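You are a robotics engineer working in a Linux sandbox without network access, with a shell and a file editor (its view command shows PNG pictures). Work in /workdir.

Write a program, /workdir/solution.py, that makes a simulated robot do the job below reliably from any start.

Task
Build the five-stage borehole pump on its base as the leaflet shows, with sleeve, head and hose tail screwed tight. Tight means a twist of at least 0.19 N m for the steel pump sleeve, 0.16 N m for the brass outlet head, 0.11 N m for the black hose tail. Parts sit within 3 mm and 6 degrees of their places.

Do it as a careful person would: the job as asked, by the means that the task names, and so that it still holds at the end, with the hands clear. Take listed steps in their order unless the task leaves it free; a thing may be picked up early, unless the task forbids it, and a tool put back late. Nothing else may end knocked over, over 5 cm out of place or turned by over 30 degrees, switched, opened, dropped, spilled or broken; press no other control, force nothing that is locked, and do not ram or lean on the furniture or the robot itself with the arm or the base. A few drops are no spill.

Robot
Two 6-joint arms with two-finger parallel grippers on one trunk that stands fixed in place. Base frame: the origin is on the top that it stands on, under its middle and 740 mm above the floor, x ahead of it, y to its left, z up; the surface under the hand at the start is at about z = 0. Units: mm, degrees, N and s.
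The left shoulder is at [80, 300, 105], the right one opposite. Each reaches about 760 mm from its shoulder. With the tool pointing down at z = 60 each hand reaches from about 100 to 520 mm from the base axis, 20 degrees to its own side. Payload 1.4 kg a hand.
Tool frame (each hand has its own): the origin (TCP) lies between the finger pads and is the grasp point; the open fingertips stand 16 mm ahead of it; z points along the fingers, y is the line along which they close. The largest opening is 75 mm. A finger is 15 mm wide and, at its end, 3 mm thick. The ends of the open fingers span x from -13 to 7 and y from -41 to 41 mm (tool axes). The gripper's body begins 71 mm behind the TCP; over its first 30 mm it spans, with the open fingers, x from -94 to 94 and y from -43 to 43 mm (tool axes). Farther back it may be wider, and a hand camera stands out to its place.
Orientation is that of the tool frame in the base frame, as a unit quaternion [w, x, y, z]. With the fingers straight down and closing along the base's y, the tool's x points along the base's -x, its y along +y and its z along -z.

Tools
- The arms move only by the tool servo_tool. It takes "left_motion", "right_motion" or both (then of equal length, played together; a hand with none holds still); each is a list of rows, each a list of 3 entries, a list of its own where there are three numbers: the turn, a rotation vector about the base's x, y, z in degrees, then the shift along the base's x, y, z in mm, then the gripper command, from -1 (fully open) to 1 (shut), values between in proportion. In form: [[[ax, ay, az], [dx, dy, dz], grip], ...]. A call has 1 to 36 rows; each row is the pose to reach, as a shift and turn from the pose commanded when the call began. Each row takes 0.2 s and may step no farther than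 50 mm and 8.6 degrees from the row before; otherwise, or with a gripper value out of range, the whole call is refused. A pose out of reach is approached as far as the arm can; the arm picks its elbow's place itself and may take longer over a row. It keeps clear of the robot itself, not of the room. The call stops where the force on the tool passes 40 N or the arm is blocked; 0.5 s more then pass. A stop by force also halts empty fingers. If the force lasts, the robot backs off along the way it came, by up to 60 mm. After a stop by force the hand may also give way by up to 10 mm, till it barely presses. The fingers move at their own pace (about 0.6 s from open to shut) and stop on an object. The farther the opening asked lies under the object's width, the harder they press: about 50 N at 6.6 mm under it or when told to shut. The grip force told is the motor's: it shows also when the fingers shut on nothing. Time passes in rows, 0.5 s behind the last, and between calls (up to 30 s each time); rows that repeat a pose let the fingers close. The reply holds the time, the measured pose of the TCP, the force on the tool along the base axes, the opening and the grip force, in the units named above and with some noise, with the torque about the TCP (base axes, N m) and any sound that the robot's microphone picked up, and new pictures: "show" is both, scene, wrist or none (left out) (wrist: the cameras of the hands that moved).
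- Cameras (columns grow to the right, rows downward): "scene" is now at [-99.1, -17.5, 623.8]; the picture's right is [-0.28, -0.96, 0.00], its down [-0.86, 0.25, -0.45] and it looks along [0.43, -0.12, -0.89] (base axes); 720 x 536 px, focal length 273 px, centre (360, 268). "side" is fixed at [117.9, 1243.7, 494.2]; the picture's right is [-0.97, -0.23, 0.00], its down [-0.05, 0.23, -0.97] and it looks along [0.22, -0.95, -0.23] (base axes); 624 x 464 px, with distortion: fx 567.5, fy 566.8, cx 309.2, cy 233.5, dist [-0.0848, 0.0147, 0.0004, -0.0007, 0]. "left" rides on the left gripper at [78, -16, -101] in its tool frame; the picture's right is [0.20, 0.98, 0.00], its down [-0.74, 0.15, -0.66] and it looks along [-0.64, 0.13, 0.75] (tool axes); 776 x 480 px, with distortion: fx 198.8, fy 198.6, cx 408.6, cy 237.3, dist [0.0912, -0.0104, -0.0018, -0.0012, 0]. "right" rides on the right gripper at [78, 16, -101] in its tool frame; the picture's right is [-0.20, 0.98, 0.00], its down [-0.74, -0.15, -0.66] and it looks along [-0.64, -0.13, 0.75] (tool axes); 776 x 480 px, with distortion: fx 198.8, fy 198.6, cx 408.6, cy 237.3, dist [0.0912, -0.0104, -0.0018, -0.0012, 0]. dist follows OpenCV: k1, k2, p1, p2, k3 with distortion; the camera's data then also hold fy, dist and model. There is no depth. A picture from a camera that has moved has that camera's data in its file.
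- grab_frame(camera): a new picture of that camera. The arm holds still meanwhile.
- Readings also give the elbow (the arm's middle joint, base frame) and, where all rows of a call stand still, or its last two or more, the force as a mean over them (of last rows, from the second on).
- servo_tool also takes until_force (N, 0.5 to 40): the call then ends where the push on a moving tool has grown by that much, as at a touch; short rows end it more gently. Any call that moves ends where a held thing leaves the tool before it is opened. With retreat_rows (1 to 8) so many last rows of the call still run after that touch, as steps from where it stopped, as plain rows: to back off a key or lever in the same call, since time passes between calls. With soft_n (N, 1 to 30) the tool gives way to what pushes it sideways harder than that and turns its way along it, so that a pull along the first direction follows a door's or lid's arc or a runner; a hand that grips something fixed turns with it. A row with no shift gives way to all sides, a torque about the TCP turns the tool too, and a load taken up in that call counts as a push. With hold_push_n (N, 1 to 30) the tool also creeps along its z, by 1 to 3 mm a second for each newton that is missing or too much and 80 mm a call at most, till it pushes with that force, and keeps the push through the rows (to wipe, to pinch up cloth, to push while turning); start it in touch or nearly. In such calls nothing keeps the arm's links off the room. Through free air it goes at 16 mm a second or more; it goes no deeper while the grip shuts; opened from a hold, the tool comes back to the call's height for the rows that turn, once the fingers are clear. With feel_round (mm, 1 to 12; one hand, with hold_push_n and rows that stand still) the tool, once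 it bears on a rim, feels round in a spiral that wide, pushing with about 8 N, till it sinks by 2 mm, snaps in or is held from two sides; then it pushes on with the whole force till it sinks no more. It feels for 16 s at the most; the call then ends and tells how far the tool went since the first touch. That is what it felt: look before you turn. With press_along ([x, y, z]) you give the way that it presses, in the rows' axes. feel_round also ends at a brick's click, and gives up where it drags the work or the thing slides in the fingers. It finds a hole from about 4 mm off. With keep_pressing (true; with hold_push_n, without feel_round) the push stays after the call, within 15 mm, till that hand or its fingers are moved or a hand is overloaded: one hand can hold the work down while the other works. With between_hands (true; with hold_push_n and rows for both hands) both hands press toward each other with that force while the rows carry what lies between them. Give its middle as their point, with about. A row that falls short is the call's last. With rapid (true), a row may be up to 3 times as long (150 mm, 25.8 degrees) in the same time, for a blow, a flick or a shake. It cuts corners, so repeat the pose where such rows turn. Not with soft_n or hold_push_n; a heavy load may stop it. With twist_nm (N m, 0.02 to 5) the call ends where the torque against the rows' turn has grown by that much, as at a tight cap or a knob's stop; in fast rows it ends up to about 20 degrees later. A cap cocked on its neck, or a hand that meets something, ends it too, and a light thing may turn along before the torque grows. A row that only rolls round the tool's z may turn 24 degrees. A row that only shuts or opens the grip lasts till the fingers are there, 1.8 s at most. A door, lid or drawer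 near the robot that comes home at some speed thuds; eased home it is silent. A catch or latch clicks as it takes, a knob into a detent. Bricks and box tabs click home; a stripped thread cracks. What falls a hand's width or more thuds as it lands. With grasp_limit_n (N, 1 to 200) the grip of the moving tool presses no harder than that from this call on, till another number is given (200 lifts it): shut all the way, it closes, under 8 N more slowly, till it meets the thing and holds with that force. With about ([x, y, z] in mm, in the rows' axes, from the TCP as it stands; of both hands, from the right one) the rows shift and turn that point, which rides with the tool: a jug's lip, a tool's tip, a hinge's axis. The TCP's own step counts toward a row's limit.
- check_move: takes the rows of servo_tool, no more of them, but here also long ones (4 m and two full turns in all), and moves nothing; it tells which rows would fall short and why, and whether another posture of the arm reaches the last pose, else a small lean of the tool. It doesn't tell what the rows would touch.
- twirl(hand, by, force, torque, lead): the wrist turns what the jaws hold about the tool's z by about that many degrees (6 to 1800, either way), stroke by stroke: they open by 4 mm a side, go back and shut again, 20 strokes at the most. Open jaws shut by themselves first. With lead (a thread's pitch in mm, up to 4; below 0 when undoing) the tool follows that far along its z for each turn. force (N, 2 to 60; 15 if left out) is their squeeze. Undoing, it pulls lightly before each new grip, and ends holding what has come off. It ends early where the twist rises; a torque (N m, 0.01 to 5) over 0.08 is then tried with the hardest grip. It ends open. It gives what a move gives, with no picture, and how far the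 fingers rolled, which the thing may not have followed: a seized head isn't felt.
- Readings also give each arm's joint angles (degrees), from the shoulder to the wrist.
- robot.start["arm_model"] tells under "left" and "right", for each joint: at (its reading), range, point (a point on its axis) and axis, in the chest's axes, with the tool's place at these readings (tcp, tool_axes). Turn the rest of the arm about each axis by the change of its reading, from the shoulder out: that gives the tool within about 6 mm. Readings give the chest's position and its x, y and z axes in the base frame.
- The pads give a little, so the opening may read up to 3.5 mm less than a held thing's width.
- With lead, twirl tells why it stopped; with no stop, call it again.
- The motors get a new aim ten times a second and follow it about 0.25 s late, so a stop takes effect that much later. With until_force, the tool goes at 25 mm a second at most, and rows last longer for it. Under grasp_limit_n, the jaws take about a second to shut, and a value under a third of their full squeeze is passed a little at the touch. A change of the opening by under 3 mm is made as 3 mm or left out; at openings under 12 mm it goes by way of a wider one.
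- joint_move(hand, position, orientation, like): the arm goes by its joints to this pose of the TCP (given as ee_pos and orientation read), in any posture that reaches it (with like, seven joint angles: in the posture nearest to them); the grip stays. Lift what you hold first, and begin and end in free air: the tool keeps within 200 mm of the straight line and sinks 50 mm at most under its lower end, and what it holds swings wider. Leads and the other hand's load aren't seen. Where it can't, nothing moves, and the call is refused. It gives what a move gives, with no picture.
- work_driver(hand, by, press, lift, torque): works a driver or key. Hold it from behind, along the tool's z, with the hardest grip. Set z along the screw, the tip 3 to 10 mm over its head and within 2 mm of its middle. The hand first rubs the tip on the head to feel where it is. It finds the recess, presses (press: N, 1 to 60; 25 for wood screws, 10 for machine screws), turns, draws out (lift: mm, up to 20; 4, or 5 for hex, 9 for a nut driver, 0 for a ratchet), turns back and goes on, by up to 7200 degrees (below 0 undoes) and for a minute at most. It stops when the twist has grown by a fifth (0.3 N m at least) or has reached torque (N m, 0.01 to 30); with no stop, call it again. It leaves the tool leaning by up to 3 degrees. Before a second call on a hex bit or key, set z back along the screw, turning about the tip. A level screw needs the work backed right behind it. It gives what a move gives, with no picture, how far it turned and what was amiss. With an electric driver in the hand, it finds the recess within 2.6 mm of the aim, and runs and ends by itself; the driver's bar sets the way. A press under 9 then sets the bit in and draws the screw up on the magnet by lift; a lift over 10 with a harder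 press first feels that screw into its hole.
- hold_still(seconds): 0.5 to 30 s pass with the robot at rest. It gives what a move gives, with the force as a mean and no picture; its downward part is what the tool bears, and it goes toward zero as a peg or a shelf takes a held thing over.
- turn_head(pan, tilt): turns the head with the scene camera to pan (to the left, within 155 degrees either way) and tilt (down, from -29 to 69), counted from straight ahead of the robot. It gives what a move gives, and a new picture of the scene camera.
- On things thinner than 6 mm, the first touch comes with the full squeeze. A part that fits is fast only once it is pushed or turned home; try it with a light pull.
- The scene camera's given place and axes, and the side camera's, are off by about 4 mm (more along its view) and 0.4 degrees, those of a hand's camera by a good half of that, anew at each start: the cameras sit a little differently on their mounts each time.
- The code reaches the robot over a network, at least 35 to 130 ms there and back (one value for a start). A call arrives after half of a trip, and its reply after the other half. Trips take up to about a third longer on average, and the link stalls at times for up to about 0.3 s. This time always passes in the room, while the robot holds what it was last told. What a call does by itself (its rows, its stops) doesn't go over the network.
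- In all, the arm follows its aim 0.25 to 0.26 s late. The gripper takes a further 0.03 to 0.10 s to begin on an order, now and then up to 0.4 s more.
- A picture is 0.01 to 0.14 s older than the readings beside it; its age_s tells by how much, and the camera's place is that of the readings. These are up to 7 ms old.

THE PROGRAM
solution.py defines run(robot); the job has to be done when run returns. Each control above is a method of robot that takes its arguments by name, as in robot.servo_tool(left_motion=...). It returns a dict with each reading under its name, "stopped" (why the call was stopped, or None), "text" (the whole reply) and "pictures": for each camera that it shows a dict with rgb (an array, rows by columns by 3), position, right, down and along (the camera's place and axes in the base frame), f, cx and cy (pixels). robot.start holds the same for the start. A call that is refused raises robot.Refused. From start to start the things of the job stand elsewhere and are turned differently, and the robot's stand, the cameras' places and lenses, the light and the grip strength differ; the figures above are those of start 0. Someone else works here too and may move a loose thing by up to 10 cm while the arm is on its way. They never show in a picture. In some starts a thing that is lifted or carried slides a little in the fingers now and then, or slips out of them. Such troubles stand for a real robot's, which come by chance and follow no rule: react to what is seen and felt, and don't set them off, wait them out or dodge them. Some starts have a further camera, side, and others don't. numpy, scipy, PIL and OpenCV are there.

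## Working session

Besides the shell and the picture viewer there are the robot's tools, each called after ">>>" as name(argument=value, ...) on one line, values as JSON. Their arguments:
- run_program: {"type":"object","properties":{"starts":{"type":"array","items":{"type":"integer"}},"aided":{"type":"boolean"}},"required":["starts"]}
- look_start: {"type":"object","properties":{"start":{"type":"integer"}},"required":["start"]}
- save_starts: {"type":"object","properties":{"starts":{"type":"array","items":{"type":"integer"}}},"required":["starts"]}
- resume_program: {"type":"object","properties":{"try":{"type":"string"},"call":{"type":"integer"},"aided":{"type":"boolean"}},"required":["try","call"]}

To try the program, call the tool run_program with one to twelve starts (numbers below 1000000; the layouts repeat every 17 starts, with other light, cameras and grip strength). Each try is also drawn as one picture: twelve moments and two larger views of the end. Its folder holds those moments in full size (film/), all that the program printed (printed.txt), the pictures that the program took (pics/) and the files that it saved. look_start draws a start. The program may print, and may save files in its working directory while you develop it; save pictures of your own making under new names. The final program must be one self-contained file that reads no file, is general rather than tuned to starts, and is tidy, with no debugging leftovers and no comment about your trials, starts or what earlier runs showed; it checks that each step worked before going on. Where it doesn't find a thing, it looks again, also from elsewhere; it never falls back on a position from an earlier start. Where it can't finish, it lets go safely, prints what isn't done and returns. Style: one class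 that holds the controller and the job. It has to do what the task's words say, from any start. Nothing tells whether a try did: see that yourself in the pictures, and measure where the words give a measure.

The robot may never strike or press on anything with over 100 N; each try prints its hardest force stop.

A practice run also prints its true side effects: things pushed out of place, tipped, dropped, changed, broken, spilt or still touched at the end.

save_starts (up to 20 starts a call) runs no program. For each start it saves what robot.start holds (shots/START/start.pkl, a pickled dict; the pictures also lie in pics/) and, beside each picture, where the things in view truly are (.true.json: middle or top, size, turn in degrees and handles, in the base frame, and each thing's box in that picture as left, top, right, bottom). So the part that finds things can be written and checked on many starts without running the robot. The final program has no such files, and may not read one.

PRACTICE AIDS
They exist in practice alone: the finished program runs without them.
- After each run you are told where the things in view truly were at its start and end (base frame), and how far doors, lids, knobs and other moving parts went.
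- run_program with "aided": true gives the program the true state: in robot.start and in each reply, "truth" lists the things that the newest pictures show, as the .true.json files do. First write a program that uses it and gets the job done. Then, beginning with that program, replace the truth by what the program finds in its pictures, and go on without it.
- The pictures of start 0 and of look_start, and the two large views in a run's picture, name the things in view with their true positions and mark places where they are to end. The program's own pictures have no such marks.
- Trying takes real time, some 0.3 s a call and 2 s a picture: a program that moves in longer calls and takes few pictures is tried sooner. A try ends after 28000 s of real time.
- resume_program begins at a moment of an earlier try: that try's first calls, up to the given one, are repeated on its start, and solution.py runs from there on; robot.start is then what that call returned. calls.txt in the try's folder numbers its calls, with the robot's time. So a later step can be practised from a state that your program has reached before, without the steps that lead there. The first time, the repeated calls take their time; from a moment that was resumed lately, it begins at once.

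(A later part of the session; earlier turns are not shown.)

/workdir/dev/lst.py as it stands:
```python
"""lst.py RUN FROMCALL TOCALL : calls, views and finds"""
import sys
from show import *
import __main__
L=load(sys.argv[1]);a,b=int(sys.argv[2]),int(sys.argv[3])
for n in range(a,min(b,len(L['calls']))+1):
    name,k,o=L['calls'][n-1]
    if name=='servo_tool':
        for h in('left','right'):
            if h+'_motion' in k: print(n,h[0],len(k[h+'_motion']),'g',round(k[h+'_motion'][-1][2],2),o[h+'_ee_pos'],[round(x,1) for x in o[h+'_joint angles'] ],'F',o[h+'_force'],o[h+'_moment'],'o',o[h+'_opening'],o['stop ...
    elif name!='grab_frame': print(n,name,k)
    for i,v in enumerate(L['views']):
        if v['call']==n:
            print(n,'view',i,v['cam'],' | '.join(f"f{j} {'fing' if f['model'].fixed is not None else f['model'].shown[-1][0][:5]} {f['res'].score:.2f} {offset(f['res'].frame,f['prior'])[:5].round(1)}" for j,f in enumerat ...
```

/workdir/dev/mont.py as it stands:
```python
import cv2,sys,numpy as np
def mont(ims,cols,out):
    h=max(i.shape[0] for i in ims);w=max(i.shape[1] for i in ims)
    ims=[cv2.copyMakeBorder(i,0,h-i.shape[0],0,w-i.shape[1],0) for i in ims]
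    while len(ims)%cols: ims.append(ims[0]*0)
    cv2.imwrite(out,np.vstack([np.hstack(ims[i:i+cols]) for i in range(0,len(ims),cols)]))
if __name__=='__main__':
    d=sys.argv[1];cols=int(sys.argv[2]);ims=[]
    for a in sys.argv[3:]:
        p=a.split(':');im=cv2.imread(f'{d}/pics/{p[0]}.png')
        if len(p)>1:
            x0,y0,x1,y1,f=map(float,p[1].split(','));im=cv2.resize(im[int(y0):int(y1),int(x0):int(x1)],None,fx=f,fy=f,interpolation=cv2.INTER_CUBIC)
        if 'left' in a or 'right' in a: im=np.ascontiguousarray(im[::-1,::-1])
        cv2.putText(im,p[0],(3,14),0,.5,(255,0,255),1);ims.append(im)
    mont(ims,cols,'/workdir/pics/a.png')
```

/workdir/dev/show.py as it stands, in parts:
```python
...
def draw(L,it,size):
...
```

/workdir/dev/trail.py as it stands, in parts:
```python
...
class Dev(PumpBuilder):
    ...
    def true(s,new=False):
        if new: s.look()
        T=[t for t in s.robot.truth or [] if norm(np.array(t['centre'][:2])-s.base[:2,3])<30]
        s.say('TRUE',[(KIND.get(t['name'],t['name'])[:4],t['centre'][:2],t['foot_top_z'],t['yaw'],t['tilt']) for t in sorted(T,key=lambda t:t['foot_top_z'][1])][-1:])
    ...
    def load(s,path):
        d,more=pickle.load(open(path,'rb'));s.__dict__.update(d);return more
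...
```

```bash
cd /workdir/runs; cut -c1-150 023_start1/out.txt | grep -v "sight\|kept" | awk '!/stroke/ || ++n%3==0'
```

```text
[33 70s] == pick sleeve left 80 34 [368. 364.] 30 1.55
[56 106s]   enter True rim 177.3 l [ -0.8   0.8 162.4] tilt [0.7 0. ] F [-0.3  0.4 -2.3] [-0.01  0.06 -0.03] o 59.8
[60 114s]   lower True 65.5 l [ 0.2 -0.8 65.3] tilt [-0.4  0.3] F [0.4 0.8 0.2] [-0.07  0.28 -0.03] o 59.8
[64 118s] seated None
[64 118s] TRUE [('slee', [370.0, -20.0], [67.0, 194.0], 136.0, 0)]
[93 175s]   stroke 0.83 sq 30 tw 0.00 [-2.  -1.2 67. ] ([370.0, -20.0], [66.0, 193.0], -166.0, 0)
[118 222s]   stroke 1.67 sq 30 tw 0.00 [-2.2 -1.4 64. ] ([370.0, -20.0], [64.0, 191.0], -106.0, 0)
[151 278s]   stroke 2.50 sq 30 tw 0.00 [-2.1 -0.9 64.4] ([370.0, -20.0], [63.0, 190.0], -47.0, 0)
[169 310s]      at -10 real -9 tw 0.19 o 59.5 [-2.4  0.9 60.3] F [-2.2 -1.1 -0.2] ('sl', 62.0, 152.0, 0)
[172 314s]      at -16 real -15 tw 0.31 o 59.5 [-2.6  1.2 60.6] F [-2.8 -2.7 -0.1] ('sl', 62.0, 147.0, 0)
[175 317s]      at -22 real -21 tw 0.36 o 59.5 [-3.1  0.9 60.3] F [-1.  -2.7  0. ] ('sl', 62.0, 141.0, 0)
[184 328s]      at 44 real 46 tw 0.41 o 59.5 [ 2.7  0.8 60.5] F [-1.2 -1.5 -0.1] ('sl', 62.0, 137.0, 0)
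[186 330s]   stroke 2.99 sq 30 tw 0.41 [ 3.3  2.9 61.2] ([370.0, -20.0], [62.0, 189.0], 137.0, 0)
[188 334s] screwed True
[190 339s] == pick head right 44 22 [ 448. -195.] up 1.69
[214 373s]   enter True rim 187.5 r [  0.2   1.5 184.6] tilt [-1.  0.] F [ 0.8  0.1 -1.5] [-0.11  0.19  0.01] o 33.2
[214 373s]   lower True 184.5 r [  0.2   1.5 184.6] tilt [-1.  0.] F [ 0.8  0.1 -1.5] [-0.11  0.19  0.01] o 33.2
[214 373s] mouth r [  0.2   1.5 184.6] tilt [-1.  0.] F [ 0.8  0.1 -1.5] [-0.11  0.19  0.01] o 33.2
[215 373s] TRUE [('head', [370.0, -20.0], [186.0, 224.0], 98.0, 0)]
[217 382s] started r [ -1.    1.2 183.7] tilt [-0.3 -0.2] F [-1.6 -0.8 -2.2] [-0.04  0.14  0.06] o 33.2
[218 382s] TRUE [('head', [370.0, -20.0], [186.0, 224.0], 67.0, 0)]
[222 386s] seated [-0.09 -0.1  -0.7  -0.44  0.09 -0.  ]
[222 386s] TRUE [('head', [370.0, -20.0], [186.0, 224.0], 67.0, 0)]
[251 442s]   stroke 0.83 sq 30 tw 0.00 [ -1.2  -1.4 185.1] ([370.0, -20.0], [185.0, 223.0], 125.0, 0)
[275 488s]   stroke 1.67 sq 30 tw 0.00 [  0.2  -0.8 184.7] ([370.0, -20.0], [183.0, 221.0], -176.0, 0)
[308 544s]   stroke 2.50 sq 30 tw 0.00 [ -0.5  -0.6 181.5] ([370.0, -20.0], [182.0, 220.0], -117.0, 0)
[318 562s]      at -50 real -50 tw 0.17 o 59.8 [ -1.   -0.  180.6] F [ 0.1 -2.5 -0.4] ('sl', 63.0, 160.0, 0) ('he', 182.0, 143.0, 0)
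[331 580s]      at 38 real 39 tw 0.21 o 59.1 [  1.1   1.  181.5] F [ 1.4 -1.7  1.3] ('sl', 63.0, 155.0, 0) ('he', 182.0, 132.0, 0)
[334 584s]      at 32 real 33 tw 0.22 o 59.1 [  1.    0.8 181.3] F [ 0.2 -1.8  0.6] ('sl', 62.0, 152.0, 0) ('he', 182.0, 126.0, 0)
[337 587s]      at 26 real 27 tw 0.30 o 59.1 [  0.8   0.8 181.2] F [ 0.8 -1.8  0.3] ('sl', 62.0, 149.0, 0) ('he', 182.0, 120.0, 0)
[340 590s]      at 20 real 21 tw 0.32 o 59.1 [  0.5   0.7 181.6] F [ 1.  -1.2  1.7] ('sl', 62.0, 147.0, 0) ('he', 182.0, 114.0, 0)
[348 599s]      at 44 real 45 tw 0.30 o 59.1 [  1.5   0.9 180.7] F [ 0.2 -1.5 -0.2] ('sl', 62.0, 145.0, 0) ('he', 182.0, 109.0, 0)
[351 602s]      at 38 real 40 tw 0.38 o 59.1 [  1.1   0.9 180.7] F [ 0.6 -1.8  0.1] ('sl', 62.0, 143.0, 0) ('he', 182.0, 104.0, 0)
[353 604s]   stroke 2.89 sq 30 tw 0.38 [  0.1   1.  180.8] ([370.0, -20.0], [182.0, 220.0], 104.0, 0)
[355 608s] screwed True
[357 612s] == pick valve left 40 22 [ 195. -115.] up 1.77
[391 658s]   enter True rim 217.5 l [  0.3  -0.8 206.6] tilt [-0.5  0.2] F [1.5 1.2 1.2] [ 0.01 -0.    0.  ] o 10.1
[391 658s]   lower True 206.5 l [  0.3  -0.8 206.6] tilt [-0.5  0.2] F [1.5 1.2 1.2] [ 0.01 -0.    0.  ] o 10.1
[395 662s] seated [ 0.24  0.17 -0.85 -0.05  0.24 -0.  ]
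[395 662s] TRUE [('valv', [370.0, -20.0], [208.0, 234.0], -21.0, 0)]
[398 668s] == pick tail right 44 20 [ 435. -277.] up 1.68
[415 696s]   lower True 229.5 r [ -0.   -1.7 229.2] tilt [-0.1  0. ] F [1.8 0.1 0.8] [0.01 0.04 0.  ] o 23.4
[460 740s]   enter True rim 217.5 r [ -1.1  -1.5 212. ] tilt [-1.   0.2] F [0.2 0.6 2.9] [ 0.01  0.09 -0.01] o 23.4
[460 740s]   lower True 211.5 r [ -1.1  -1.5 212. ] tilt [-1.   0.2] F [0.2 0.6 2.9] [ 0.01  0.09 -0.01] o 23.4
[460 740s] mouth r [ -1.1  -1.5 212. ] tilt [-1.   0.2] F [0.2 0.6 2.9] [ 0.01  0.09 -0.01] o 23.4
[461 740s] TRUE [('tail', [369.0, -21.0], [213.0, 261.0], 135.0, 3)]
[463 749s] started r [ -0.2   1.  210.9] tilt [-0.2 -0.1] F [-2.2 -0.2  0.1] [0.11 0.14 0.04] o 23.4
[464 749s] TRUE [('tail', [370.0, -20.0], [213.0, 259.0], 106.0, 0)]
[468 753s] seated [-1.18  0.09 -1.66  0.33 -1.17 -0.  ]
[468 753s] TRUE [('tail', [370.0, -20.0], [213.0, 259.0], 106.0, 0)]
[497 810s]   stroke 0.83 sq 35 tw 0.00 [ -0.2  -0.2 211.1] ([370.0, -20.0], [212.0, 258.0], 164.0, 0)
[521 856s]   stroke 1.67 sq 35 tw 0.00 [ -0.9  -0.5 210.6] ([370.0, -20.0], [210.0, 256.0], -137.0, 0)
[553 911s]   stroke 2.50 sq 35 tw 0.00 [  0.8  -1.1 209.5] ([370.0, -20.0], [209.0, 255.0], -77.0, 0)
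[572 943s]      at 30 real 31 tw 0.20 o 42.0 [  2.    1.4 206.7] F [ 1.5 -0.9  0.8] ('sl', 62.0, 143.0, 0) ('he', 182.0, 120.0, 0) ('ta', 209.0, 163.0
[575 946s]      at 24 real 25 tw 0.22 o 42.0 [  1.7   1.5 206.7] F [ 0.5 -1.5  1.8] ('sl', 62.0, 143.0, 0) ('he', 182.0, 118.0, 0) ('ta', 209.0, 157.0
[578 949s]      at 18 real 19 tw 0.22 o 42.0 [  1.4   1.5 206.7] F [ 1.2 -1.8 -0.6] ('sl', 62.0, 143.0, 0) ('he', 182.0, 117.0, 0) ('ta', 209.0, 151.0
[581 952s]      at 12 real 13 tw 0.34 o 42.0 [  1.1   1.1 206.7] F [ 2.4 -1.2  0.3] ('sl', 62.0, 143.0, 0) ('he', 182.0, 111.0, 0) ('ta', 209.0, 146.0
[589 962s]      at 44 real 45 tw 0.32 o 42.0 [  1.2   0.9 206.8] F [-0.3 -2.9  1.1] ('sl', 62.0, 143.0, 0) ('he', 182.0, 106.0, 0) ('ta', 209.0, 141.0
[591 963s]   stroke 2.90 sq 35 tw 0.32 [  0.9   0.2 206.3] ([370.0, -20.0], [209.0, 255.0], 141.0, 0)
[591 963s] STRIP TEST tail
[597 974s]      at 42 real 43 tw 0.37 o 41.3 [  2.7   0.9 206.6] F [ 0.8 -2.1  1.4] ('sl', 62.0, 139.0, 0) ('he', 182.0, 100.0, 0) ('ta', 209.0, 134.0
[600 977s]      at 36 real 39 tw 0.93 o 41.3 [  2.9   0.7 206.7] F [ 0.8 -2.9  1.5] ('sl', 62.0, 136.0, 0) ('he', 181.0, 97.0, 0) ('ta', 208.0, 131.0,
[603 980s]      at 30 real 34 tw 1.09 o 41.6 [  4.    0.6 206.3] F [ 0.5 -3.1  0.8] ('sl', 62.0, 136.0, 0) ('he', 181.0, 97.0, 0) ('ta', 208.0, 131.0,
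[606 983s]      at 24 real 28 tw 0.81 o 41.6 [  5.8   0.4 206.3] F [ 2.5 -3.3  0.3] ('sl', 62.0, 136.0, 0) ('he', 182.0, 97.0, 0) ('ta', 209.0, 131.0,
[609 986s]      at 18 real 22 tw 0.90 o 41.6 [  5.7   0.6 206.6] F [ 2.2 -3.   0.2] ('sl', 62.0, 136.0, 0) ('he', 182.0, 97.0, 0) ('ta', 209.0, 131.0,
[612 990s]      at 12 real 17 tw 1.03 o 41.3 [  4.3   0.6 206.6] F [ 1.3 -3.   0.5] ('sl', 62.0, 136.0, 0) ('he', 182.0, 97.0, 0) ('ta', 208.0, 131.0,
[615 993s]      at 6 real 10 tw 0.90 o 41.6 [  5.2   0.6 206.7] F [ 2.5 -3.  -0.2] ('sl', 62.0, 136.0, 0) ('he', 182.0, 97.0, 0) ('ta', 208.0, 131.0, 
[618 997s]      at 0 real 5 tw 1.28 o 41.6 [  5.8   1.  207.1] F [ 5.2 -4.8 -5.5] ('sl', 62.0, 136.0, 0) ('he', 182.0, 97.0, 0) ('ta', 208.0, 131.0, 0
[621 1000s]      at -6 real -2 tw 1.00 o 41.6 [  7.7   1.1 207.6] F [ 5.3 -2.4 -6.2] ('sl', 62.0, 136.0, 0) ('he', 182.0, 97.0, 0) ('ta', 209.0, 131.0
[624 1004s]      at -12 real -8 tw 0.97 o 40.9 [  9.1   0.8 207.3] F [ 1.7 -2.1  0.3] ('sl', 62.0, 136.0, 0) ('he', 182.0, 97.0, 0) ('ta', 209.0, 131.
[627 1007s]      at -18 real -14 tw 1.04 o 40.6 [ 10.8   1.5 208. ] F [ 3.3 -3.  -0.1] ('sl', 62.0, 136.0, 0) ('he', 182.0, 97.0, 0) ('ta', 209.0, 131
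   STOPPED 628 stopped in row 5 (right hand): the held thing left the tool; the commanded pose is now the measured one
[628 1009s] GLIDE FAILED
[629 1009s]      at -24 real -26 tw 0.03 o 22.0 [ 17.2   0.7 216.8] F [ 2.3 -1.1  0.6] ('sl', 62.0, 136.0, 0) ('he', 182.0, 97.0, 0) ('ta', 209.0, 132
[632 1012s]      at -30 real -29 tw 0.66 o 22.0 [ 17.3   1.4 216.7] F [ 4.  -1.7 -0.6] ('sl', 62.0, 136.0, 0) ('he', 181.0, 97.0, 0) ('ta', 208.0, 131
[635 1016s]      at -36 real -34 tw 0.91 o 22.0 [ 17.3   1.7 216.3] F [ 5.8 -3.3  0. ] ('sl', 62.0, 136.0, 0) ('he', 181.0, 97.0, 0) ('ta', 208.0, 131
[638 1019s]      at -42 real -41 tw 0.88 o 21.7 [ 18.5   1.7 216.7] F [ 7.5 -2.6 -1.2] ('sl', 62.0, 136.0, 0) ('he', 181.0, 97.0, 0) ('ta', 208.0, 131
[641 1022s]      at -48 real -48 tw 0.67 o 21.7 [ 19.9   1.3 216.7] F [ 7.1 -1.6  0.1] ('sl', 62.0, 136.0, 0) ('he', 181.0, 97.0, 0) ('ta', 208.0, 131
[644 1025s]      at -50 real -50 tw 0.65 o 21.3 [ 19.9   2.  216.9] F [ 7.  -2.3  0.3] ('sl', 62.0, 136.0, 0) ('he', 181.0, 97.0, 0) ('ta', 208.0, 131
[645 1026s] clock: 1026.5
left_ee_pos: [260.2, 351.3, 363.7]
left_orientation: [0.574, -0.101, 0.809, 0.072]
left_force: [-1.0, 0.7, 0.3]
left_mean force: [-0.07, 0.01, 0.12]
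left_moment: [0.03, 0.0, 0.0]
left_opening: 36.4
left_finger_force: 0.0
left_joint angles: [-14.9, -45.1, 0.0, 98.8, 55.7, 89.3, -0.3]
le
[647 1031s] screwed True
[649 1035s] TRUE [('tail', [370.0, -20.0], [209.0, 255.0], 131.0, 0)]
real 1325 cpu 80
```

```bash
cd /workdir/runs; for n in 0 2 5 8; do echo "#### $n"; cut -c1-150 023_start$n/out.txt | grep -v "sight\|kept\| at \|stroke"; done
```

```text
#### 0
[33 68s] == pick sleeve left 70 38 [239. -15.] 20 1.57
[51 104s]   enter True rim 177.3 l [ -2.4   0.3 162.4] tilt [ 0.5 -0.3] F [ 0.6  0.2 -2.7] [ 0.04  0.06 -0.03] o 59.6
[55 111s]   lower True 65.5 l [ 0.2 -2.4 65.7] tilt [-0.4  0.1] F [-2.9 -0.2  1.9] [-0.09  0.42 -0.02] o 59.6
[59 115s] seated None
[59 115s] TRUE [('slee', [370.0, -20.0], [67.0, 194.0], 135.0, 0)]
[186 326s] screwed True
[188 331s] == pick head left 44 25 [470.  61.] up 1.53
[206 358s]   enter True rim 187.5 l [  0.6  -2.2 185.4] tilt [-0.7  0.3] F [ 1.2  0.4 -0.8] [ 0.01  0.1  -0.01] o 33.0
[206 358s]   lower True 184.5 l [  0.6  -2.2 185.4] tilt [-0.7  0.3] F [ 1.2  0.4 -0.8] [ 0.01  0.1  -0.01] o 33.0
[206 358s] mouth l [  0.6  -2.2 185.4] tilt [-0.7  0.3] F [ 1.2  0.4 -0.8] [ 0.01  0.1  -0.01] o 33.0
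[207 358s] TRUE [('head', [372.0, -22.0], [179.0, 233.0], -93.0, 11)]
[209 367s] started l [  2.5  -2.8 183.7] tilt [-0.8  0.1] F [-3.2 -0.5 -4.1] [-0.04 -0.01  0.01] o 33.3
[210 367s] TRUE [('head', [369.0, -14.0], [168.0, 246.0], -133.0, 33)]
[214 371s] seated [ 1.9   1.06 -5.46 -0.61 -2.76  0.  ]
[214 371s] TRUE [('head', [371.0, -23.0], [161.0, 248.0], -144.0, 46)]
[402 708s] screwed False
real 718 cpu 41
#### 2
[33 69s] == pick sleeve left 110 55 [449.  92.] 30 1.69
[48 102s] SET DOWN [ 199.12 -100.03] -70.80214499690805
[50 108s] == pick sleeve right 60 23 [ 213. -157.] 110 1.49
[71 146s]   enter True rim 177.3 r [ -2.9  -1.7 161.7] tilt [0.7 0.3] F [ 1.2 -0.4 -2.7] [ 0.06  0.01 -0.01] o 59.4
[75 154s]   lower True 65.5 r [ 1.6  1.8 66.5] tilt [-1.1 -0. ] F [-1.  -0.5  1.3] [-0.02  0.29  0.02] o 59.4
[79 157s] seated None
[79 157s] TRUE []
[204 377s] screwed True
[206 381s] == pick head right 44 22 [ 490. -123.] up 1.56
[230 415s]   enter True rim 187.5 r [  1.1   0.7 185. ] tilt [-1.1 -0. ] F [ 1.1  0.3 -0.9] [0.01 0.03 0.03] o 33.2
[230 415s]   lower True 184.5 r [  1.1   0.7 185. ] tilt [-1.1 -0. ] F [ 1.1  0.3 -0.9] [0.01 0.03 0.03] o 33.2
[230 415s] mouth r [  1.1   0.7 185. ] tilt [-1.1 -0. ] F [ 1.1  0.3 -0.9] [0.01 0.03 0.03] o 33.2
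[231 415s] TRUE [('head', [371.0, -20.0], [186.0, 226.0], -89.0, 1)]
[233 424s] started r [  1.4   0.9 185.8] tilt [-0.7  0. ] F [-2.3 -0.2 -3. ] [0.04 0.01 0.03] o 33.2
[234 424s] TRUE [('head', [371.0, -19.0], [187.0, 227.0], -119.0, 1)]
[238 427s] seated [-0.57  0.38 -6.2  -0.39  0.74  0.  ]
[238 427s] TRUE [('head', [370.0, -20.0], [181.0, 219.0], -118.0, 0)]
[603 961s] STRIP TEST head
[643 1005s] clock: 1005.0
left_ee_pos: [258.9, 357.0, 362.5]
left_orientation: [0.573, -0.115, 0.807, 0.078]
left_force: [-0.6, -0.6, 0.0]
left_mean force: [-0.29, 0.21, -0.07]
left_moment: [0.03, -0.03, 0.01]
left_opening: 75.1
left_finger_force: 0.1
left_joint angles: [-16.5, -45.4, 0.0, 99.2, 55.4, 89.4, 0.1
[645 1009s] screwed False
real 1444 cpu 56
#### 5
[33 69s] == pick sleeve left 110 60 [477. 588.] 90 1.21
[35 77s] PICK FAILED 75.2
[37 82s] == pick sleeve left 110 60 [477. 588.] 90 1.22
[39 90s] PICK FAILED 75.2
[41 94s] == pick sleeve left 100 103 [469.  17.] 90 1.16
[57 128s] SET DOWN [208.44 282.93] 35.71343096709183
[59 131s] == pick sleeve left 70 25 [268. 315.] 30 1.46
   STOPPED 68 stopped in row 4 (left hand): the held thing left the tool; the commanded pose is now the measured one
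[68 148s] TROUBLE it slipped out of the fingers
[70 152s] == pick sleeve left 70 26 [264. 320.] 40 1.43
[93 189s]   enter True rim 177.3 l [ -3.2   0.5 162.2] tilt [ 0.7 -0.2] F [ 1.   1.  -2.3] [-0.04  0.05  0.  ] o 59.6
[97 196s]   lower True 65.5 l [-0.9  0.7 67.8] tilt [-0.7 -0.1] F [-3.2 -0.1  1.2] [0.09 0.38 0.04] o 59.6
[101 200s] seated None
[101 200s] TRUE [('slee', [370.0, -20.0], [67.0, 194.0], 136.0, 180)]
[225 413s] screwed True
[227 417s] == pick head left 44 22 [459. 164.] up 1.49
   STOPPED 236 stopped in row 5 (left hand): the held thing left the tool; the commanded pose is now the measured one
[236 434s] TROUBLE it slipped out of the fingers
[238 437s] == pick head left 44 22 [416. 108.] up 1.47
[240 444s] PICK FAILED 74.4
[242 448s] == pick head left 44 22 [416. 108.] up 1.46
[244 455s] PICK FAILED 74.4
[248 465s] HAND SURVEY left 14
[251 477s] HAND SURVEY right 13
[254 490s] HAND SURVEY left 13
[257 501s] HAND SURVEY left 14
[260 512s] HAND SURVEY right 14
[263 523s] HAND SURVEY left 14
[266 533s] HAND SURVEY right 14
[269 545s] HAND SURVEY left 14
[272 554s] HAND SURVEY left 14
[275 564s] HAND SURVEY right 14
[276 569s] TROUBLE it is nowhere to be seen
[279 576s] HAND SURVEY left 14
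[282 588s] HAND SURVEY right 13
[285 600s] HAND SURVEY left 13
[288 611s] HAND SURVEY left 14
[291 622s] HAND SURVEY right 14
[294 633s] HAND SURVEY left 14
[297 643s] HAND SURVEY right 14
[300 655s] HAND SURVEY left 14
[303 664s] HAND SURVEY left 14
[306 674s] HAND SURVEY right 14
[307 679s] TROUBLE it is nowhere to be seen
real 741 cpu 152
#### 8
[33 69s] == pick sleeve right 60 58 [418.  70.] 160 1.41
[35 81s] PICK FAILED 75.0
[37 89s] == pick sleeve right 60 58 [418.  70.] 160 1.39
[39 100s] PICK FAILED 75.0
[41 109s] == pick sleeve right 110 81 [ 501. -656.] 0 1.17
[43 117s] PICK FAILED 73.8
[45 121s] == pick sleeve right 110 63 [ 426. -655.] 0 1.19
   STOPPED 46 stopped in row 12 (right hand): the arm was blocked; the commanded pose is now the measured one
[47 128s] PICK FAILED 75.0
[49 132s] == pick sleeve left 60 22 [321. 629.] up 1.14
[51 138s] PICK FAILED 75.0
[53 142s] == pick sleeve left 60 23 [321. 632.] up 1.13
[55 149s] PICK FAILED 75.0
[57 153s] == pick sleeve left 60 50 [470. 582.] 90 1.11
[59 162s] PICK FAILED 75.0
[61 169s] == pick sleeve left 60 50 [470. 582.] 90 1.1
[63 178s] PICK FAILED 75.0
[63 178s] TROUBLE it can't be picked up
[65 185s] == pick sleeve right 60 36 [ 278. -655.] 0 1.15
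   STOPPED 66 stopped in row 22 (right hand): the arm was blocked (forearm on something outside); the commanded pose is now the measured one
[67 193s] PICK FAILED 75.0
[69 198s] == pick sleeve right 110 77 [ 486. -655.] 0 1.23
[71 206s] PICK FAILED 73.8
[73 211s] == pick sleeve right 110 63 [ 429. -654.] 0 1.14
   STOPPED 74 stopped in row 13 (right hand): the arm was blocked; the commanded pose is now the measured one
[75 217s] PICK FAILED 75.0
[77 221s] == pick sleeve right 60 36 [ 278. -655.] 0 1.09
   STOPPED 78 stopped in row 22 (right hand): the arm was blocked (forearm on something outside); the commanded pose is now the measured one
[79 230s] PICK FAILED 75.0
[81 235s] == pick sleeve right 110 88 [ 524. -650.] 0 1.07
[83 243s] PICK FAILED 74.1
[85 248s] == pick tail right 15 46 [ 474. -194.] up 1.46
[100 298s] SET DOWN [ 340. -360.] up
[102 301s] == pick diffuser right 25 45 [ 439. -392.] up 1.47
[117 329s] SET DOWN [ 460. -320.] up
[119 332s] == pick diffuser right 35 45 [ 464. -318.] up 1.47
[132 390s] SET DOWN [400. 120.] up
[132 390s] TROUBLE it can't be picked up
[134 395s] == pick head right 45 47 [466. -83.] up 1.62
[136 403s] PICK FAILED 74.7
[138 408s] == pick head right 45 47 [466. -83.] up 1.6
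[140 416s] PICK FAILED 74.7
[142 420s] == pick diffuser right 45 42 [ 345. -251.] up 1.55
[155 446s] SET DOWN [ 440. -260.] up
[157 450s] == pick diffuser right 25 45 [ 446. -257.] up 1.5
[172 477s] SET DOWN [ 440. -260.] up
[174 480s] == pick diffuser right 25 45 [ 443. -259.] up 1.46
[189 507s] SET DOWN [ 440. -260.] up
[191 510s] == pick diffuser right 25 45 [ 443. -262.] up 1.44
[193 518s] PICK FAILED 75.0
[195 522s] == pick diffuser right 5 43 [ 354. -270.] up 1.56
[210 550s] SET DOWN [ 440. -260.] up
[212 553s] == pick diffuser right 25 45 [ 446. -260.] up 1.42
[227 580s] SET DOWN [ 440. -260.] up
[227 580s] TROUBLE it can't be picked up
real 689 cpu 196
```

```bash
cd /workdir/runs; grep " at \|stroke" 023_start2/out.txt | sed -n '8,14p;30,36p' | cut -c1-170; echo; cut -c1-170 023_start3/out.txt | grep -v "sight\|kept" | grep -v "stroke [012]\.[0-6]" | head -60; python3 - <<'E'
import json,glob
for n in range(17):
    for f in glob.glob(f'/workdir/shots/{n}/pics/*.true.json'):
        T=[t for t in json.load(open(f))['things'] if 'sleeve' in t['name']]
        if T: print(n,{k:v for k,v in T[0].items() if k not in('name','box')});break
E
```

```text
[155 301s]   stroke 2.22 sq 30 tw 0.00 [-2.2  0.1 62.4] ([370.0, -20.0], [64.0, 191.0], 136.0, 180)
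[165 318s]   stroke 2.50 sq 30 tw 0.00 [-2.1  0.2 61.9] ([370.0, -20.0], [63.0, 190.0], 36.0, 180)
[175 336s]   stroke 2.78 sq 30 tw 0.00 [-1.6 -1.3 61.9] ([370.0, -20.0], [63.0, 190.0], -65.0, 180)
[183 351s]      at -10 real -9 tw 0.21 o 59.7 [-1.   1.3 60. ] F [-2.1 -2.2 -0.1] ('sl', 63.0, -125.0, 180)
[186 354s]      at -16 real -15 tw 0.26 o 59.7 [-1.1  1.3 60.1] F [-1.2 -2.  -0.1] ('sl', 62.0, -131.0, 180)
[189 357s]      at -22 real -21 tw 0.32 o 59.7 [-2.1  1.1 60.5] F [-1.2 -2.1 -0.1] ('sl', 62.0, -136.0, 180)
[192 360s]      at -28 real -27 tw 0.39 o 59.7 [-2.2  1.1 60.5] F [-0.9 -3.2 -0.3] ('sl', 62.0, -142.0, 180)
[349 630s]      at -10 real -9 tw 0.13 o 33.2 [  2.2   1.5 186.3] F [-1.9 -0.4  1.4] ('sl', 62.0, -144.0, 180) ('he', 181.0, -78.0, 0)
[352 634s]      at -30 real -29 tw 0.14 o 33.2 [  1.7   1.1 186.5] F [-0.3 -1.6  0.5] ('sl', 62.0, -144.0, 180) ('he', 181.0, -98.0, 0)
[355 637s]      at -50 real -49 tw 0.17 o 33.2 [  1.1   0.5 187.2] F [ 0.7 -0.3  1.2] ('sl', 62.0, -144.0, 180) ('he', 181.0, -118.0, 0)
[357 639s]   stroke 3.06 sq 60 tw 0.17 [  0.8   0.2 185.5] ([371.0, -20.0], [181.0, 219.0], -118.0, 0)
[379 671s]   stroke 3.33 sq 60 tw 0.00 [  0.5  -0.8 182.5] ([370.0, -20.0], [181.0, 219.0], 144.0, 0)
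[387 686s]      at -10 real -9 tw 0.16 o 33.2 [  1.7   1.4 187.1] F [-1.5 -0.6  1.2] ('sl', 62.0, -144.0, 180) ('he', 181.0, 86.0, 0)
[391 690s]      at -22 real -21 tw 0.14 o 33.2 [  1.5   1.1 187.3] F [-1.9 -0.8  1. ] ('sl', 62.0, -144.0, 180) ('he', 181.0, 74.0, 0)

[33 69s] == pick sleeve left 60 33 [324. 276.] 40 1.61
[59 109s]   enter True rim 177.3 l [ -2.2  -0.1 161.9] tilt [ 0.9 -0.2] F [ 2.3  0.2 -2.5] [0.01 0.02 0.02] o 59.6
[63 117s]   lower True 65.5 l [-0.9 -2.1 66. ] tilt [0. 0.] F [-3.8 -1.   4.3] [0.1  0.3  0.07] o 59.6
[67 121s] seated None
[67 121s] TRUE [('slee', [370.0, -20.0], [67.0, 194.0], 133.0, 0)]
[98 179s]   stroke 0.83 sq 30 tw 0.00 [-1.6 -1.  64.6] ([370.0, -20.0], [66.0, 193.0], -170.0, 0)
[132 243s]   stroke 1.94 sq 30 tw 0.00 [-1.8 -1.8 63.8] ([370.0, -20.0], [64.0, 191.0], 149.0, 0)
[162 295s]   stroke 2.78 sq 30 tw 0.00 [-1.3 -1.3 61.8] ([370.0, -20.0], [63.0, 190.0], -151.0, 0)
[170 310s]      at -10 real -10 tw 0.25 o 59.6 [-0.8  1.3 61.3] F [-1.6 -1.5 -0.2] ('sl', 62.0, 149.0, 0)
[173 313s]      at -16 real -15 tw 0.31 o 59.6 [-1.2  1.4 61.3] F [-1.9 -2.6 -0.2] ('sl', 62.0, 144.0, 0)
[176 316s]      at -22 real -22 tw 0.38 o 59.6 [-1.7  1.1 61.5] F [-2.4 -2.7  0.4] ('sl', 62.0, 138.0, 0)
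[178 317s]   stroke 2.98 sq 30 tw 0.38 [-0.3 -1.1 61.5] ([370.0, -20.0], [62.0, 189.0], 138.0, 0)
[184 326s]      at 44 real 46 tw 0.36 o 59.6 [ 1.3  0.9 60.6] F [ 0.3 -1.3 -0.2] ('sl', 62.0, 133.0, 0)
[186 328s]   stroke 2.99 sq 30 tw 0.36 [ 1.5  0.8 60.8] ([370.0, -20.0], [62.0, 189.0], 133.0, 0)
[186 328s] STRIP TEST sleeve
[192 338s]      at 42 real 45 tw 0.91 o 59.6 [ 4.6  0.3 61.3] F [ 0.6 -4.3  1.6] ('sl', 62.0, 133.0, 0)
[195 341s]      at 36 real 39 tw 0.83 o 59.4 [ 8.  -0.5 61.1] F [ 0.1 -3.9  1. ] ('sl', 62.0, 133.0, 0)
[198 345s]      at 30 real 35 tw 1.17 o 59.4 [10.3 -1.4 61. ] F [ 2.1 -4.5  0.5] ('sl', 62.0, 133.0, 0)
[201 348s]      at 24 real 28 tw 0.92 o 59.4 [12.9 -1.4 61.4] F [ 3.1 -4.1 -0.6] ('sl', 62.0, 133.0, 0)
[204 351s]      at 18 real 22 tw 0.80 o 58.8 [17.  -0.8 61.9] F [ 4.7 -3.2 -0.6] ('sl', 62.0, 133.0, 0)
[207 355s]      at 12 real 15 tw 0.49 o 58.0 [21.4 -0.7 62.2] F [ 8.  -1.8 -2.2] ('sl', 62.0, 133.0, 0)
[210 358s]      at 6 real 9 tw 0.73 o 57.5 [24.5  0.4 62.2] F [ 8.2 -3.  -1.1] ('sl', 62.0, 133.0, 0)
[213 361s]      at 0 real 3 tw 0.71 o 57.5 [24.7  0.5 62.7] F [10.6 -2.7 -3.7] ('sl', 62.0, 133.0, 0)
[216 365s]      at -6 real -3 tw 0.78 o 57.7 [24.2 -0.8 62.1] F [ 5.9 -2.8 -4.5] ('sl', 62.0, 133.0, 0)
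[219 368s]      at -12 real -10 tw 0.81 o 57.4 [24.7  0.8 62.7] F [ 7.4 -2.8 -5.2] ('sl', 62.0, 133.0, 0)
[222 371s]      at -18 real -16 tw 0.69 o 57.5 [23.2  0.5 63. ] F [ 6.8 -3.  -4.9] ('sl', 62.0, 133.0, 0)
[225 374s]      at -24 real -23 tw 0.84 o 57.3 [24.2  1.1 63.4] F [ 7.7 -4.1 -0.6] ('sl', 62.0, 133.0, 0)
[228 378s]      at -30 real -29 tw 0.69 o 57.5 [23.3  0.1 64. ] F [ 7.1 -3.3  0.1] ('sl', 62.0, 133.0, 0)
[231 381s]      at -36 real -35 tw 0.93 o 57.0 [25.2  1.  64.4] F [ 8.9 -3.1  0.8] ('sl', 62.0, 133.0, 0)
[234 384s]      at -42 real -42 tw 0.75 o 57.3 [24.3  0.2 64.3] F [ 8.8 -2.8 -3.6] ('sl', 62.0, 133.0, 0)
[237 387s]      at -48 real -48 tw 0.82 o 57.0 [26.1 -0.8 64.6] F [ 7.8 -2.4 -3.2] ('sl', 62.0, 133.0, 0)
[240 390s]      at -50 real -50 tw 0.52 o 57.1 [24.7  0.6 64.7] F [ 9.9  0.2 -5.4] ('sl', 62.0, 133.0, 0)
[241 391s] clock: 391.3
left_ee_pos: [259.7, 355.1, 366.2]
left_orientation: [0.577, -0.12, 0.804, 0.082]
left_force: [0.3, -0.5, -0.2]
left_mean force: [0.19, -0.25, -0.03]
left_moment: [-0.01, -0.03, 0.0]
left_opening: 74.8
left_finger_force: 0.0
left_joint angles: [-13.4, -45.3, 0.0, 98.8, 55.2, 92.9, 1.4]

[243 396s] screwed True
[245 400s] == pick head right 44 25 [479. -87.] up 1.52
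[266 431s]   enter True rim 187.5 r [  0.5   0.3 184.5] tilt [-1.   0.1] F [0.8 0.5 0.2] [ 0.05  0.21 -0.01] o 33.3
[266 431s]   lower True 184.5 r [  0.5   0.3 184.5] tilt [-1.   0.1] F [0.8 0.5 0.2] [ 0.05  0.21 -0.01] o 33.3
[266 431s] mouth r [  0.5   0.3 184.5] tilt [-1.   0.1] F [0.8 0.5 0.2] [ 0.05  0.21 -0.01] o 33.3
[267 431s] TRUE [('head', [370.0, -20.0], [186.0, 224.0], 171.0, 0)]
[269 439s] started r [ -0.6   1.6 184. ] tilt [-0.2 -0.2] F [-2.8  0.1 -2.7] [-0.1   0.16  0.08] o 33.3
[270 439s] TRUE [('head', [370.0, -20.0], [186.0, 224.0], 141.0, 0)]
[274 443s] seated [-0.16  0.41 -0.77  0.62  0.13  0.  ]
[274 443s] TRUE [('head', [370.0, -20.0], [186.0, 224.0], 141.0, 0)]
[303 500s]   stroke 0.83 sq 30 tw 0.00 [  0.   -1.2 183.8] ([370.0, -20.0], [185.0, 223.0], -162.0, 0)
[337 564s]   stroke 1.94 sq 30 tw 0.00 [  0.2  -0.9 181.8] ([370.0, -20.0], [183.0, 221.0], 157.0, 0)
[368 618s]   stroke 2.78 sq 30 tw 0.11 [ -1.   -0.9 181.2] ([370.0, -20.0], [182.0, 220.0], -142.0, 0)
[374 629s]      at 30 real 31 tw 0.22 o 59.4 [  1.5   1.2 180.4] F [ 1.  -1.2  1.1] ('sl', 62.0, 148.0, 0) ('he', 182.0, -161.0, 0)
[377 632s]      at 24 real 25 tw 0.24 o 59.4 [  1.1   1.2 180.5] F [ 0.1 -1.5  0.7] ('sl', 62.0, 146.0, 0) ('he', 182.0, -167.0, 0)
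[380 635s]      at 18 real 19 tw 0.29 o 59.4 [  0.8   1.1 180.7] F [ 1.7 -2.7  0.2] ('sl', 62.0, 143.0, 0) ('he', 182.0, -173.0, 0)
[383 638s]      at 12 real 13 tw 0.35 o 59.4 [  0.4   1.1 180.4] F [ 2.6 -1.   0.8] ('sl', 62.0, 142.0, 0) ('he', 182.0, -178.0, 0)
[385 639s]   stroke 2.88 sq 30 tw 0.35 [ -0.2   0.8 180.2] ([370.0, -20.0], [182.0, 220.0], -178.0, 0)
0 {'centre': [240.0, -19.0, 30.0], 'size': [60.0, 60.0, 127.0], 'yaw': -163.0, 'tilt': 90, 'foot_top_z': [0.0, 60.0]}
1 {'centre': [359.0, 363.0, 30.0], 'size': [60.0, 60.0, 127.0], 'yaw': 35.0, 'tilt': 90, 'foot_top_z': [0.0, 60.0]}
2 {'centre': [456.0, 92.0, 30.0], 'size': [60.0, 60.0, 127.0], 'yaw': 29.0, 'tilt': 90, 'foot_top_z': [0.0, 60.0]}
3 {'centre': [323.0, 277.0, 30.0], 'size': [60.0, 60.0, 127.0], 'yaw': -140.0, 'tilt': 90, 'foot_top_z': [0.0, 60.0]}
4 {'centre': [398.0, 28.0, 64.0], 'size': [60.0, 60.0, 127.0], 'yaw': -76.0, 'tilt': 0, 'foot_top_z': [0.0, 127.0]}
5 {'centre': [463.0, 19.0, 30.0], 'size': [60.0, 60.0, 127.0], 'yaw': 90.0, 'tilt': 90, 'foot_top_z': [0.0, 60.0]}
6 {'centre': [163.0, 170.0, 30.0], 'size': [60.0, 60.0, 127.0], 'yaw': -122.0, 'tilt': 90, 'foot_top_z': [0.0, 60.0]}
7 {'centre': [465.0, 19.0, 30.0], 'size': [60.0, 60.0, 127.0], 'yaw': -69.0, 'tilt': 90, 'foot_top_z': [0.0, 60.0]}
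8 {'centre': [418.0, 75.0, 30.0], 'size': [60.0, 60.0, 127.0], 'yaw': -15.0, 'tilt': 90, 'foot_top_z': [0.0, 60.0]}
9 {'centre': [185.0, -8.0, 30.0], 'size': [60.0, 60.0, 127.0], 'yaw': -44.0, 'tilt': 90, 'foot_top_z': [0.0, 60.0]}
10 {'centre': [582.0, 451.0, 30.0], 'size': [60.0, 60.0, 127.0], 'yaw': -86.0, 'tilt': 90, 'foot_top_z': [0.0, 60.0]}
11 {'centre': [438.0, 312.0, 30.0], 'size': [60.0, 60.0, 127.0], 'yaw': 124.0, 'tilt': 90, 'foot_top_z': [0.0, 60.0]}
12 {'centre': [198.0, 365.0, 30.0], 'size': [60.0, 60.0, 127.0], 'yaw': 145.0, 'tilt': 90, 'foot_top_z': [0.0, 60.0]}
13 {'centre': [135.0, 89.0, 30.0], 'size': [60.0, 60.0, 127.0], 'yaw': 33.0, 'tilt': 90, 'foot_top_z': [0.0, 60.0]}
14 {'centre': [229.0, -48.0, 30.0], 'size': [60.0, 60.0, 127.0], 'yaw': 166.0, 'tilt': 90, 'foot_top_z': [0.0, 60.0]}
15 {'centre': [456.0, -98.0, 30.0], 'size': [60.0, 60.0, 127.0], 'yaw': -133.0, 'tilt': 90, 'foot_top_z': [0.0, 60.0]}
16 {'centre': [481.0, 130.0, 30.0], 'size': [60.0, 60.0, 127.0], 'yaw': 121.0, 'tilt': 90, 'foot_top_z': [0.0, 60.0]}
```

```bash
cd /workdir/dev; for n in 1 2 5 3; do echo "## $n"; python3 lst.py 023_start$n 30 240 | grep "view" | grep -v "scene" | cut -c1-150 | head -22; done
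```

```text
## 1
31 view 15 right f15 shaft 0.77 [ 1.5 -1.8 -1.8 -0.6  0.2]
35 view 17 left f16 sleev 0.56 [-0.1  4.8  0.1 -0.1  0.1]
37 view 18 left f17 sleev 0.52 [ 0.2  0.2 -0.  -0.   0.1]
43 view 19 left f18 sleev 0.54 [ 0.3  0.3 -0.1 -0.   0.1]
46 view 20 left f19 sleev 0.66 [ 0.3  0.3 -0.  -0.  -0.1]
48 view 21 left f20 sleev 0.66 [-0.   0.3 -0.  -0.  -0. ] | f21 shaft 0.22 [-1.3 -0.8 -0.9  0.  -0. ]
49 view 22 right f22 sleev 0.84 [-0.4  3.5 -5.6 -0.   0.4] | f23 shaft 0.60 [-0.8  0.9 -2.7 -0.2  0. ]
51 view 23 left f24 sleev 0.65 [ 0.1  0.3 -0.5 -0.  -0.4] | f25 shaft 0.29 [-2.4  0.4  0.6  0.1 -0. ]
52 view 24 right f26 sleev 0.83 [ 0.3  2.5 -3.   0.   0.4] | f27 shaft 0.59 [-0.9  0.7 -2.5 -0.2  0.1]
54 view 25 left f28 sleev 0.64 [ 0.   0.3 -0.3 -0.  -0.4] | f29 shaft 0.27 [-1.8  0.6  0.   0.   0. ]
55 view 26 right f30 sleev 0.82 [ 0.1  2.5 -3.   0.1  0.5] | f31 shaft 0.59 [-0.6  0.5 -2.5 -0.2  0.1]
63 view 27 left f32 sleev 0.65 [ 0.1 -1.6  2.2 -0.2 -0.3] | f33 shaft 0.00 [0. 0. 0. 0. 0.]
64 view 28 right f34 sleev 0.79 [-0.6  0.2 -1.7 -0.5 -0.1] | f35 shaft 0.00 [0. 0. 0. 0. 0.]
68 view 29 right f36 sleev 0.78 [-0.3  2.5  0.3 -0.9 -0.3]
192 view 47 right f37 head 0.48 [-1.7  0.3 -2.2 -0.4 -0.6]
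198 view 48 right f38 head 0.47 [ 0.5 -0.1 -0.8 -0.1  0.3]
201 view 49 right f39 head 0.50 [-1.1 -0.  -0.7  0.   0.2]
203 view 50 right f40 head 0.57 [-0.5 -0.1  0.8  0.1 -0.1] | f41 sleev 0.73 [ 4.7 -2.1  3.  -0.2  0. ]
204 view 51 left f42 head 0.46 [-1.5 -2.2 -3.2 -0.5  0.5] | f43 sleev 0.59 [ 1.3 -0.5  1.   1.1  0.6]
206 view 52 right f44 head 0.54 [ 0.5 -0.1 -0.5  0.1 -0.9] | f45 sleev 0.72 [-1.4 -0.2 -0.3 -0.  -0.1]
207 view 53 left f46 head 0.46 [ 3.3 -2.2 -0.1  0.5  1. ] | f47 sleev 0.56 [0.5 0.5 2.  0.3 0.1]
209 view 54 right f48 head 0.55 [ 0.2 -0.1 -0.2  0.1 -0.4] | f49 sleev 0.72 [-0.8  0.1 -1.9  0.  -0.1]
## 2
31 view 15 right f15 shaft 0.76 [ 0.5 -1.  -1.6 -0.2 -0.1]
35 view 17 left f16 sleev 0.64 [ 1.2  2.2 -0.8  0.  -0.1]
37 view 18 left f17 sleev 0.64 [ 1.5  1.7  1.4  0.  -0.1]
44 view 19 left f18 sleev 0.57 [ 2.2  0.2  0.3  0.  -0.3]
52 view 21 right f19 sleev 0.60 [-0.  -1.8  1.5  0.   0. ]
58 view 22 right f20 sleev 0.49 [-0.3  0.2 -0.3 -0.  -0.6]
61 view 23 right f21 sleev 0.83 [ 0.1  0.  -0.1 -0.1 -0.3]
63 view 24 right f22 sleev 0.83 [-0.1  0.   0.1 -0.1  0.1] | f23 shaft 0.64 [ 0.7 -3.7  2.5  0.   0.1]
64 view 25 left f24 sleev 0.65 [-1.   0.4 -4.2 -0.9  0.4] | f25 shaft 0.46 [ 0.8 -0.3 -1.8 -0.1  0.2]
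66 view 26 right f26 sleev 0.79 [ 0.4  0.  -0.5 -0.1 -0.6] | f27 shaft 0.61 [-2.3 -0.7  0.3  0.2  0.2]
67 view 27 left f28 sleev 0.60 [ 2.  -2.1 -2.9 -0.7  0.2] | f29 shaft 0.48 [ 1.1 -0.5 -1.8 -0.1  0.2]
69 view 28 right f30 sleev 0.83 [ 0.2  0.  -0.4 -0.1 -0.4] | f31 shaft 0.61 [-2.2  0.   0.6  0.1  0.1]
70 view 29 left f32 sleev 0.62 [ 2.  -3.  -1.9 -0.7  0.4] | f33 shaft 0.52 [ 1.  -1.3 -1.8 -0.   0.1]
78 view 30 right f34 sleev 0.71 [ 2.6 -0.3  1.   0.2 -0.3] | f35 shaft 0.00 [0. 0. 0. 0. 0.]
79 view 31 left f36 sleev 0.74 [-0.6  1.8 -1.8  1.8  0.8] | f37 shaft 0.00 [0. 0. 0. 0. 0.]
83 view 32 right f38 sleev 0.72 [-0.8  2.8  1.4 -0.6 -0.5]
208 view 51 right f39 head 0.53 [ 4.2 -0.3 -0.5 -0.1 -0.6]
214 view 52 right f40 head 0.49 [-0.5  0.  -0.8 -0.   0.1]
217 view 53 right f41 head 0.49 [ 1.4  0.2 -0.8  0.1 -1.9]
219 view 54 right f42 head 0.51 [-1.8 -0.1  1.5  0.1  2. ] | f43 sleev 0.73 [ 2.8 -2.6  1.7  0.1 -0. ]
220 view 55 left f44 head 0.50 [-1.9 -0.5 -4.5 -0.6  0.5] | f45 sleev 0.62 [ 1.  -1.2 -0.9  0.8  0.4]
222 view 56 right f46 head 0.51 [ 0.6  0.1 -0.6  0.1 -0.6] | f47 sleev 0.76 [-0.9  0.1 -0.7  0.3  0.1]
## 5
31 view 15 right f15 shaft 0.74 [-0.6 -1.2 -2.2 -0.5  0.1]
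35 view 17 left f16 sleev 0.17 [-12.8 -13.9  -5.9   0.5  -0.1]
39 view 19 left f17 sleev 0.15 [-3.9  0.1 -2.7  0.   0. ]
43 view 21 left f18 sleev 0.72 [-1.   0.2  0.4  0.3 -0. ]
45 view 22 left f19 sleev 0.71 [ 1.7  1.8  0.2 -0.  -0. ]
53 view 23 left f20 sleev 0.64 [ 0.1  0.1  3.1  0.  -2.5]
61 view 25 left f21 sleev 0.65 [-9.9 -0.2  0.6 -0.4  0.5]
63 view 26 left f22 sleev 0.69 [ 0.7 -0.7  0.8 -0.2  0.2]
72 view 28 left f23 sleev 0.71 [-0.5 -5.8  0.5 -0.4  0.6]
74 view 29 left f24 sleev 0.70 [ 0.5 -0.6  0.3 -0.1  0.2]
80 view 30 left f25 sleev 0.70 [ 0.3  0.1 -0.9  0.   0.3]
83 view 31 left f26 sleev 0.73 [0.  0.1 0.1 0.  0.1]
85 view 32 left f27 sleev 0.75 [ 0.   0.1 -0.1  0.1  0.1] | f28 shaft 0.66 [ 0.6  1.5  3.1  0.  -0. ]
86 view 33 right f29 sleev 0.81 [-5.   0.6 -4.8 -0.3  0.3] | f30 shaft 0.58 [-2.5 -0.6 -2.6 -0.3 -0.1]
88 view 34 left f31 sleev 0.74 [ 0.1  0.1 -0.3  0.1 -0.2] | f32 shaft 0.36 [-0.6  0.2 -1.   0.1 -0. ]
89 view 35 right f33 sleev 0.77 [-3.5 -1.6 -2.8 -0.2  0.3] | f34 shaft 0.60 [-2.5 -0.6 -2.6 -0.3 -0.2]
91 view 36 left f35 sleev 0.72 [ 0.3  0.  -0.3  0.1 -0.6] | f36 shaft 0.34 [-0.5 -1.  -1.  -0.   0. ]
92 view 37 right f37 sleev 0.78 [-2.9 -1.5 -2.4 -0.1  0.4] | f38 shaft 0.59 [-2.5 -1.2 -2.5 -0.3 -0. ]
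100 view 38 left f39 sleev 0.76 [-1.3  1.1  1.1  0.3  0.3] | f40 shaft 0.00 [0. 0. 0. 0. 0.]
101 view 39 right f41 sleev 0.80 [-1.9 -1.2 -1.7 -0.5 -0.2] | f42 shaft 0.00 [0. 0. 0. 0. 0.]
105 view 40 right f43 sleev 0.75 [ 0.4  1.7  1.2 -0.8 -0.5]
229 view 59 left f44 head 0.54 [-4.4 -3.1 -2.4 -0.2 -0.7]
## 3
31 view 15 right f15 shaft 0.78 [ 1.3 -1.8 -2.3 -0.5  0.1]
35 view 17 left f16 sleev 0.60 [-0.1  3.8 -1.   0.2 -0.2]
37 view 18 left f17 sleev 0.64 [ 0.   1.7  0.5  0.1 -0.1]
43 view 19 left f18 sleev 0.59 [-2.2  0.2 -1.1 -0.   0.3]
46 view 20 left f19 sleev 0.71 [ 0.1  0.1  0.  -0.   0. ]
48 view 21 left f20 sleev 0.68 [-0.   0.1 -0.  -0.   0.1] | f21 shaft 0.38 [-0.5 -1.   0.7 -0.   0. ]
49 view 22 right f22 sleev 0.78 [-1.4 -0.5 -6.1  0.2  0. ] | f23 shaft 0.51 [ 0.9 -0.2 -3.7 -0.   0.2]
51 view 23 left f24 sleev 0.67 [ 0.1  0.1 -0.1 -0.  -0.2] | f25 shaft 0.68 [-0.6  3.3  0.5 -0.   0.1]
52 view 24 right f26 sleev 0.81 [-0.1 -1.5 -4.3  0.1  0.2] | f27 shaft 0.49 [ 1.   0.3 -3.6  0.   0.2]
54 view 25 left f28 sleev 0.67 [ 0.1  0.1 -0.1 -0.  -0.1] | f29 shaft 0.67 [-0.5  3.   0.2  0.   0. ]
55 view 26 right f30 sleev 0.81 [-0.7 -0.7 -4.2  0.4  0.1] | f31 shaft 0.51 [ 0.8  0.2 -4.   0.1  0.2]
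57 view 27 left f32 sleev 0.67 [ 0.1  0.1 -0.  -0.  -0.1] | f33 shaft 0.66 [-1.6  1.6  0.5 -0.   0.1]
58 view 28 right f34 sleev 0.82 [ 1.2  0.1 -4.1  0.2  0. ] | f35 shaft 0.51 [ 1.1  0.4 -4.1 -0.   0.1]
66 view 29 left f36 sleev 0.74 [1.3 1.3 1.5 0.4 0.2] | f37 shaft 0.00 [0. 0. 0. 0. 0.]
67 view 30 right f38 sleev 0.77 [ 0.1 -1.  -2.  -0.5  0.1] | f39 shaft 0.00 [0. 0. 0. 0. 0.]
71 view 31 right f40 sleev 0.73 [-0.   3.  -0.3 -0.  -0.4]
```

```bash
cd /workdir/dev; cat > t33.py <<'E'
from show import *
ims=[]
for run,items in (('023_start1',['v29:80:194','v51:80:189','w17','w19']),('023_start2',['v32:80:194','v55:80:189','w17','w21']),('023_start5',['v40:80:194','v39:80:194','w21','w28'])):
    L=load(run)
    for it in items:
        im=draw(L,it,400)
        ims.append(im[:,123:523] if it[0]=='w' else im)
mont(ims,4,'/workdir/pics/a.png')
E
python3 t33.py
```

```text
(no output)
```

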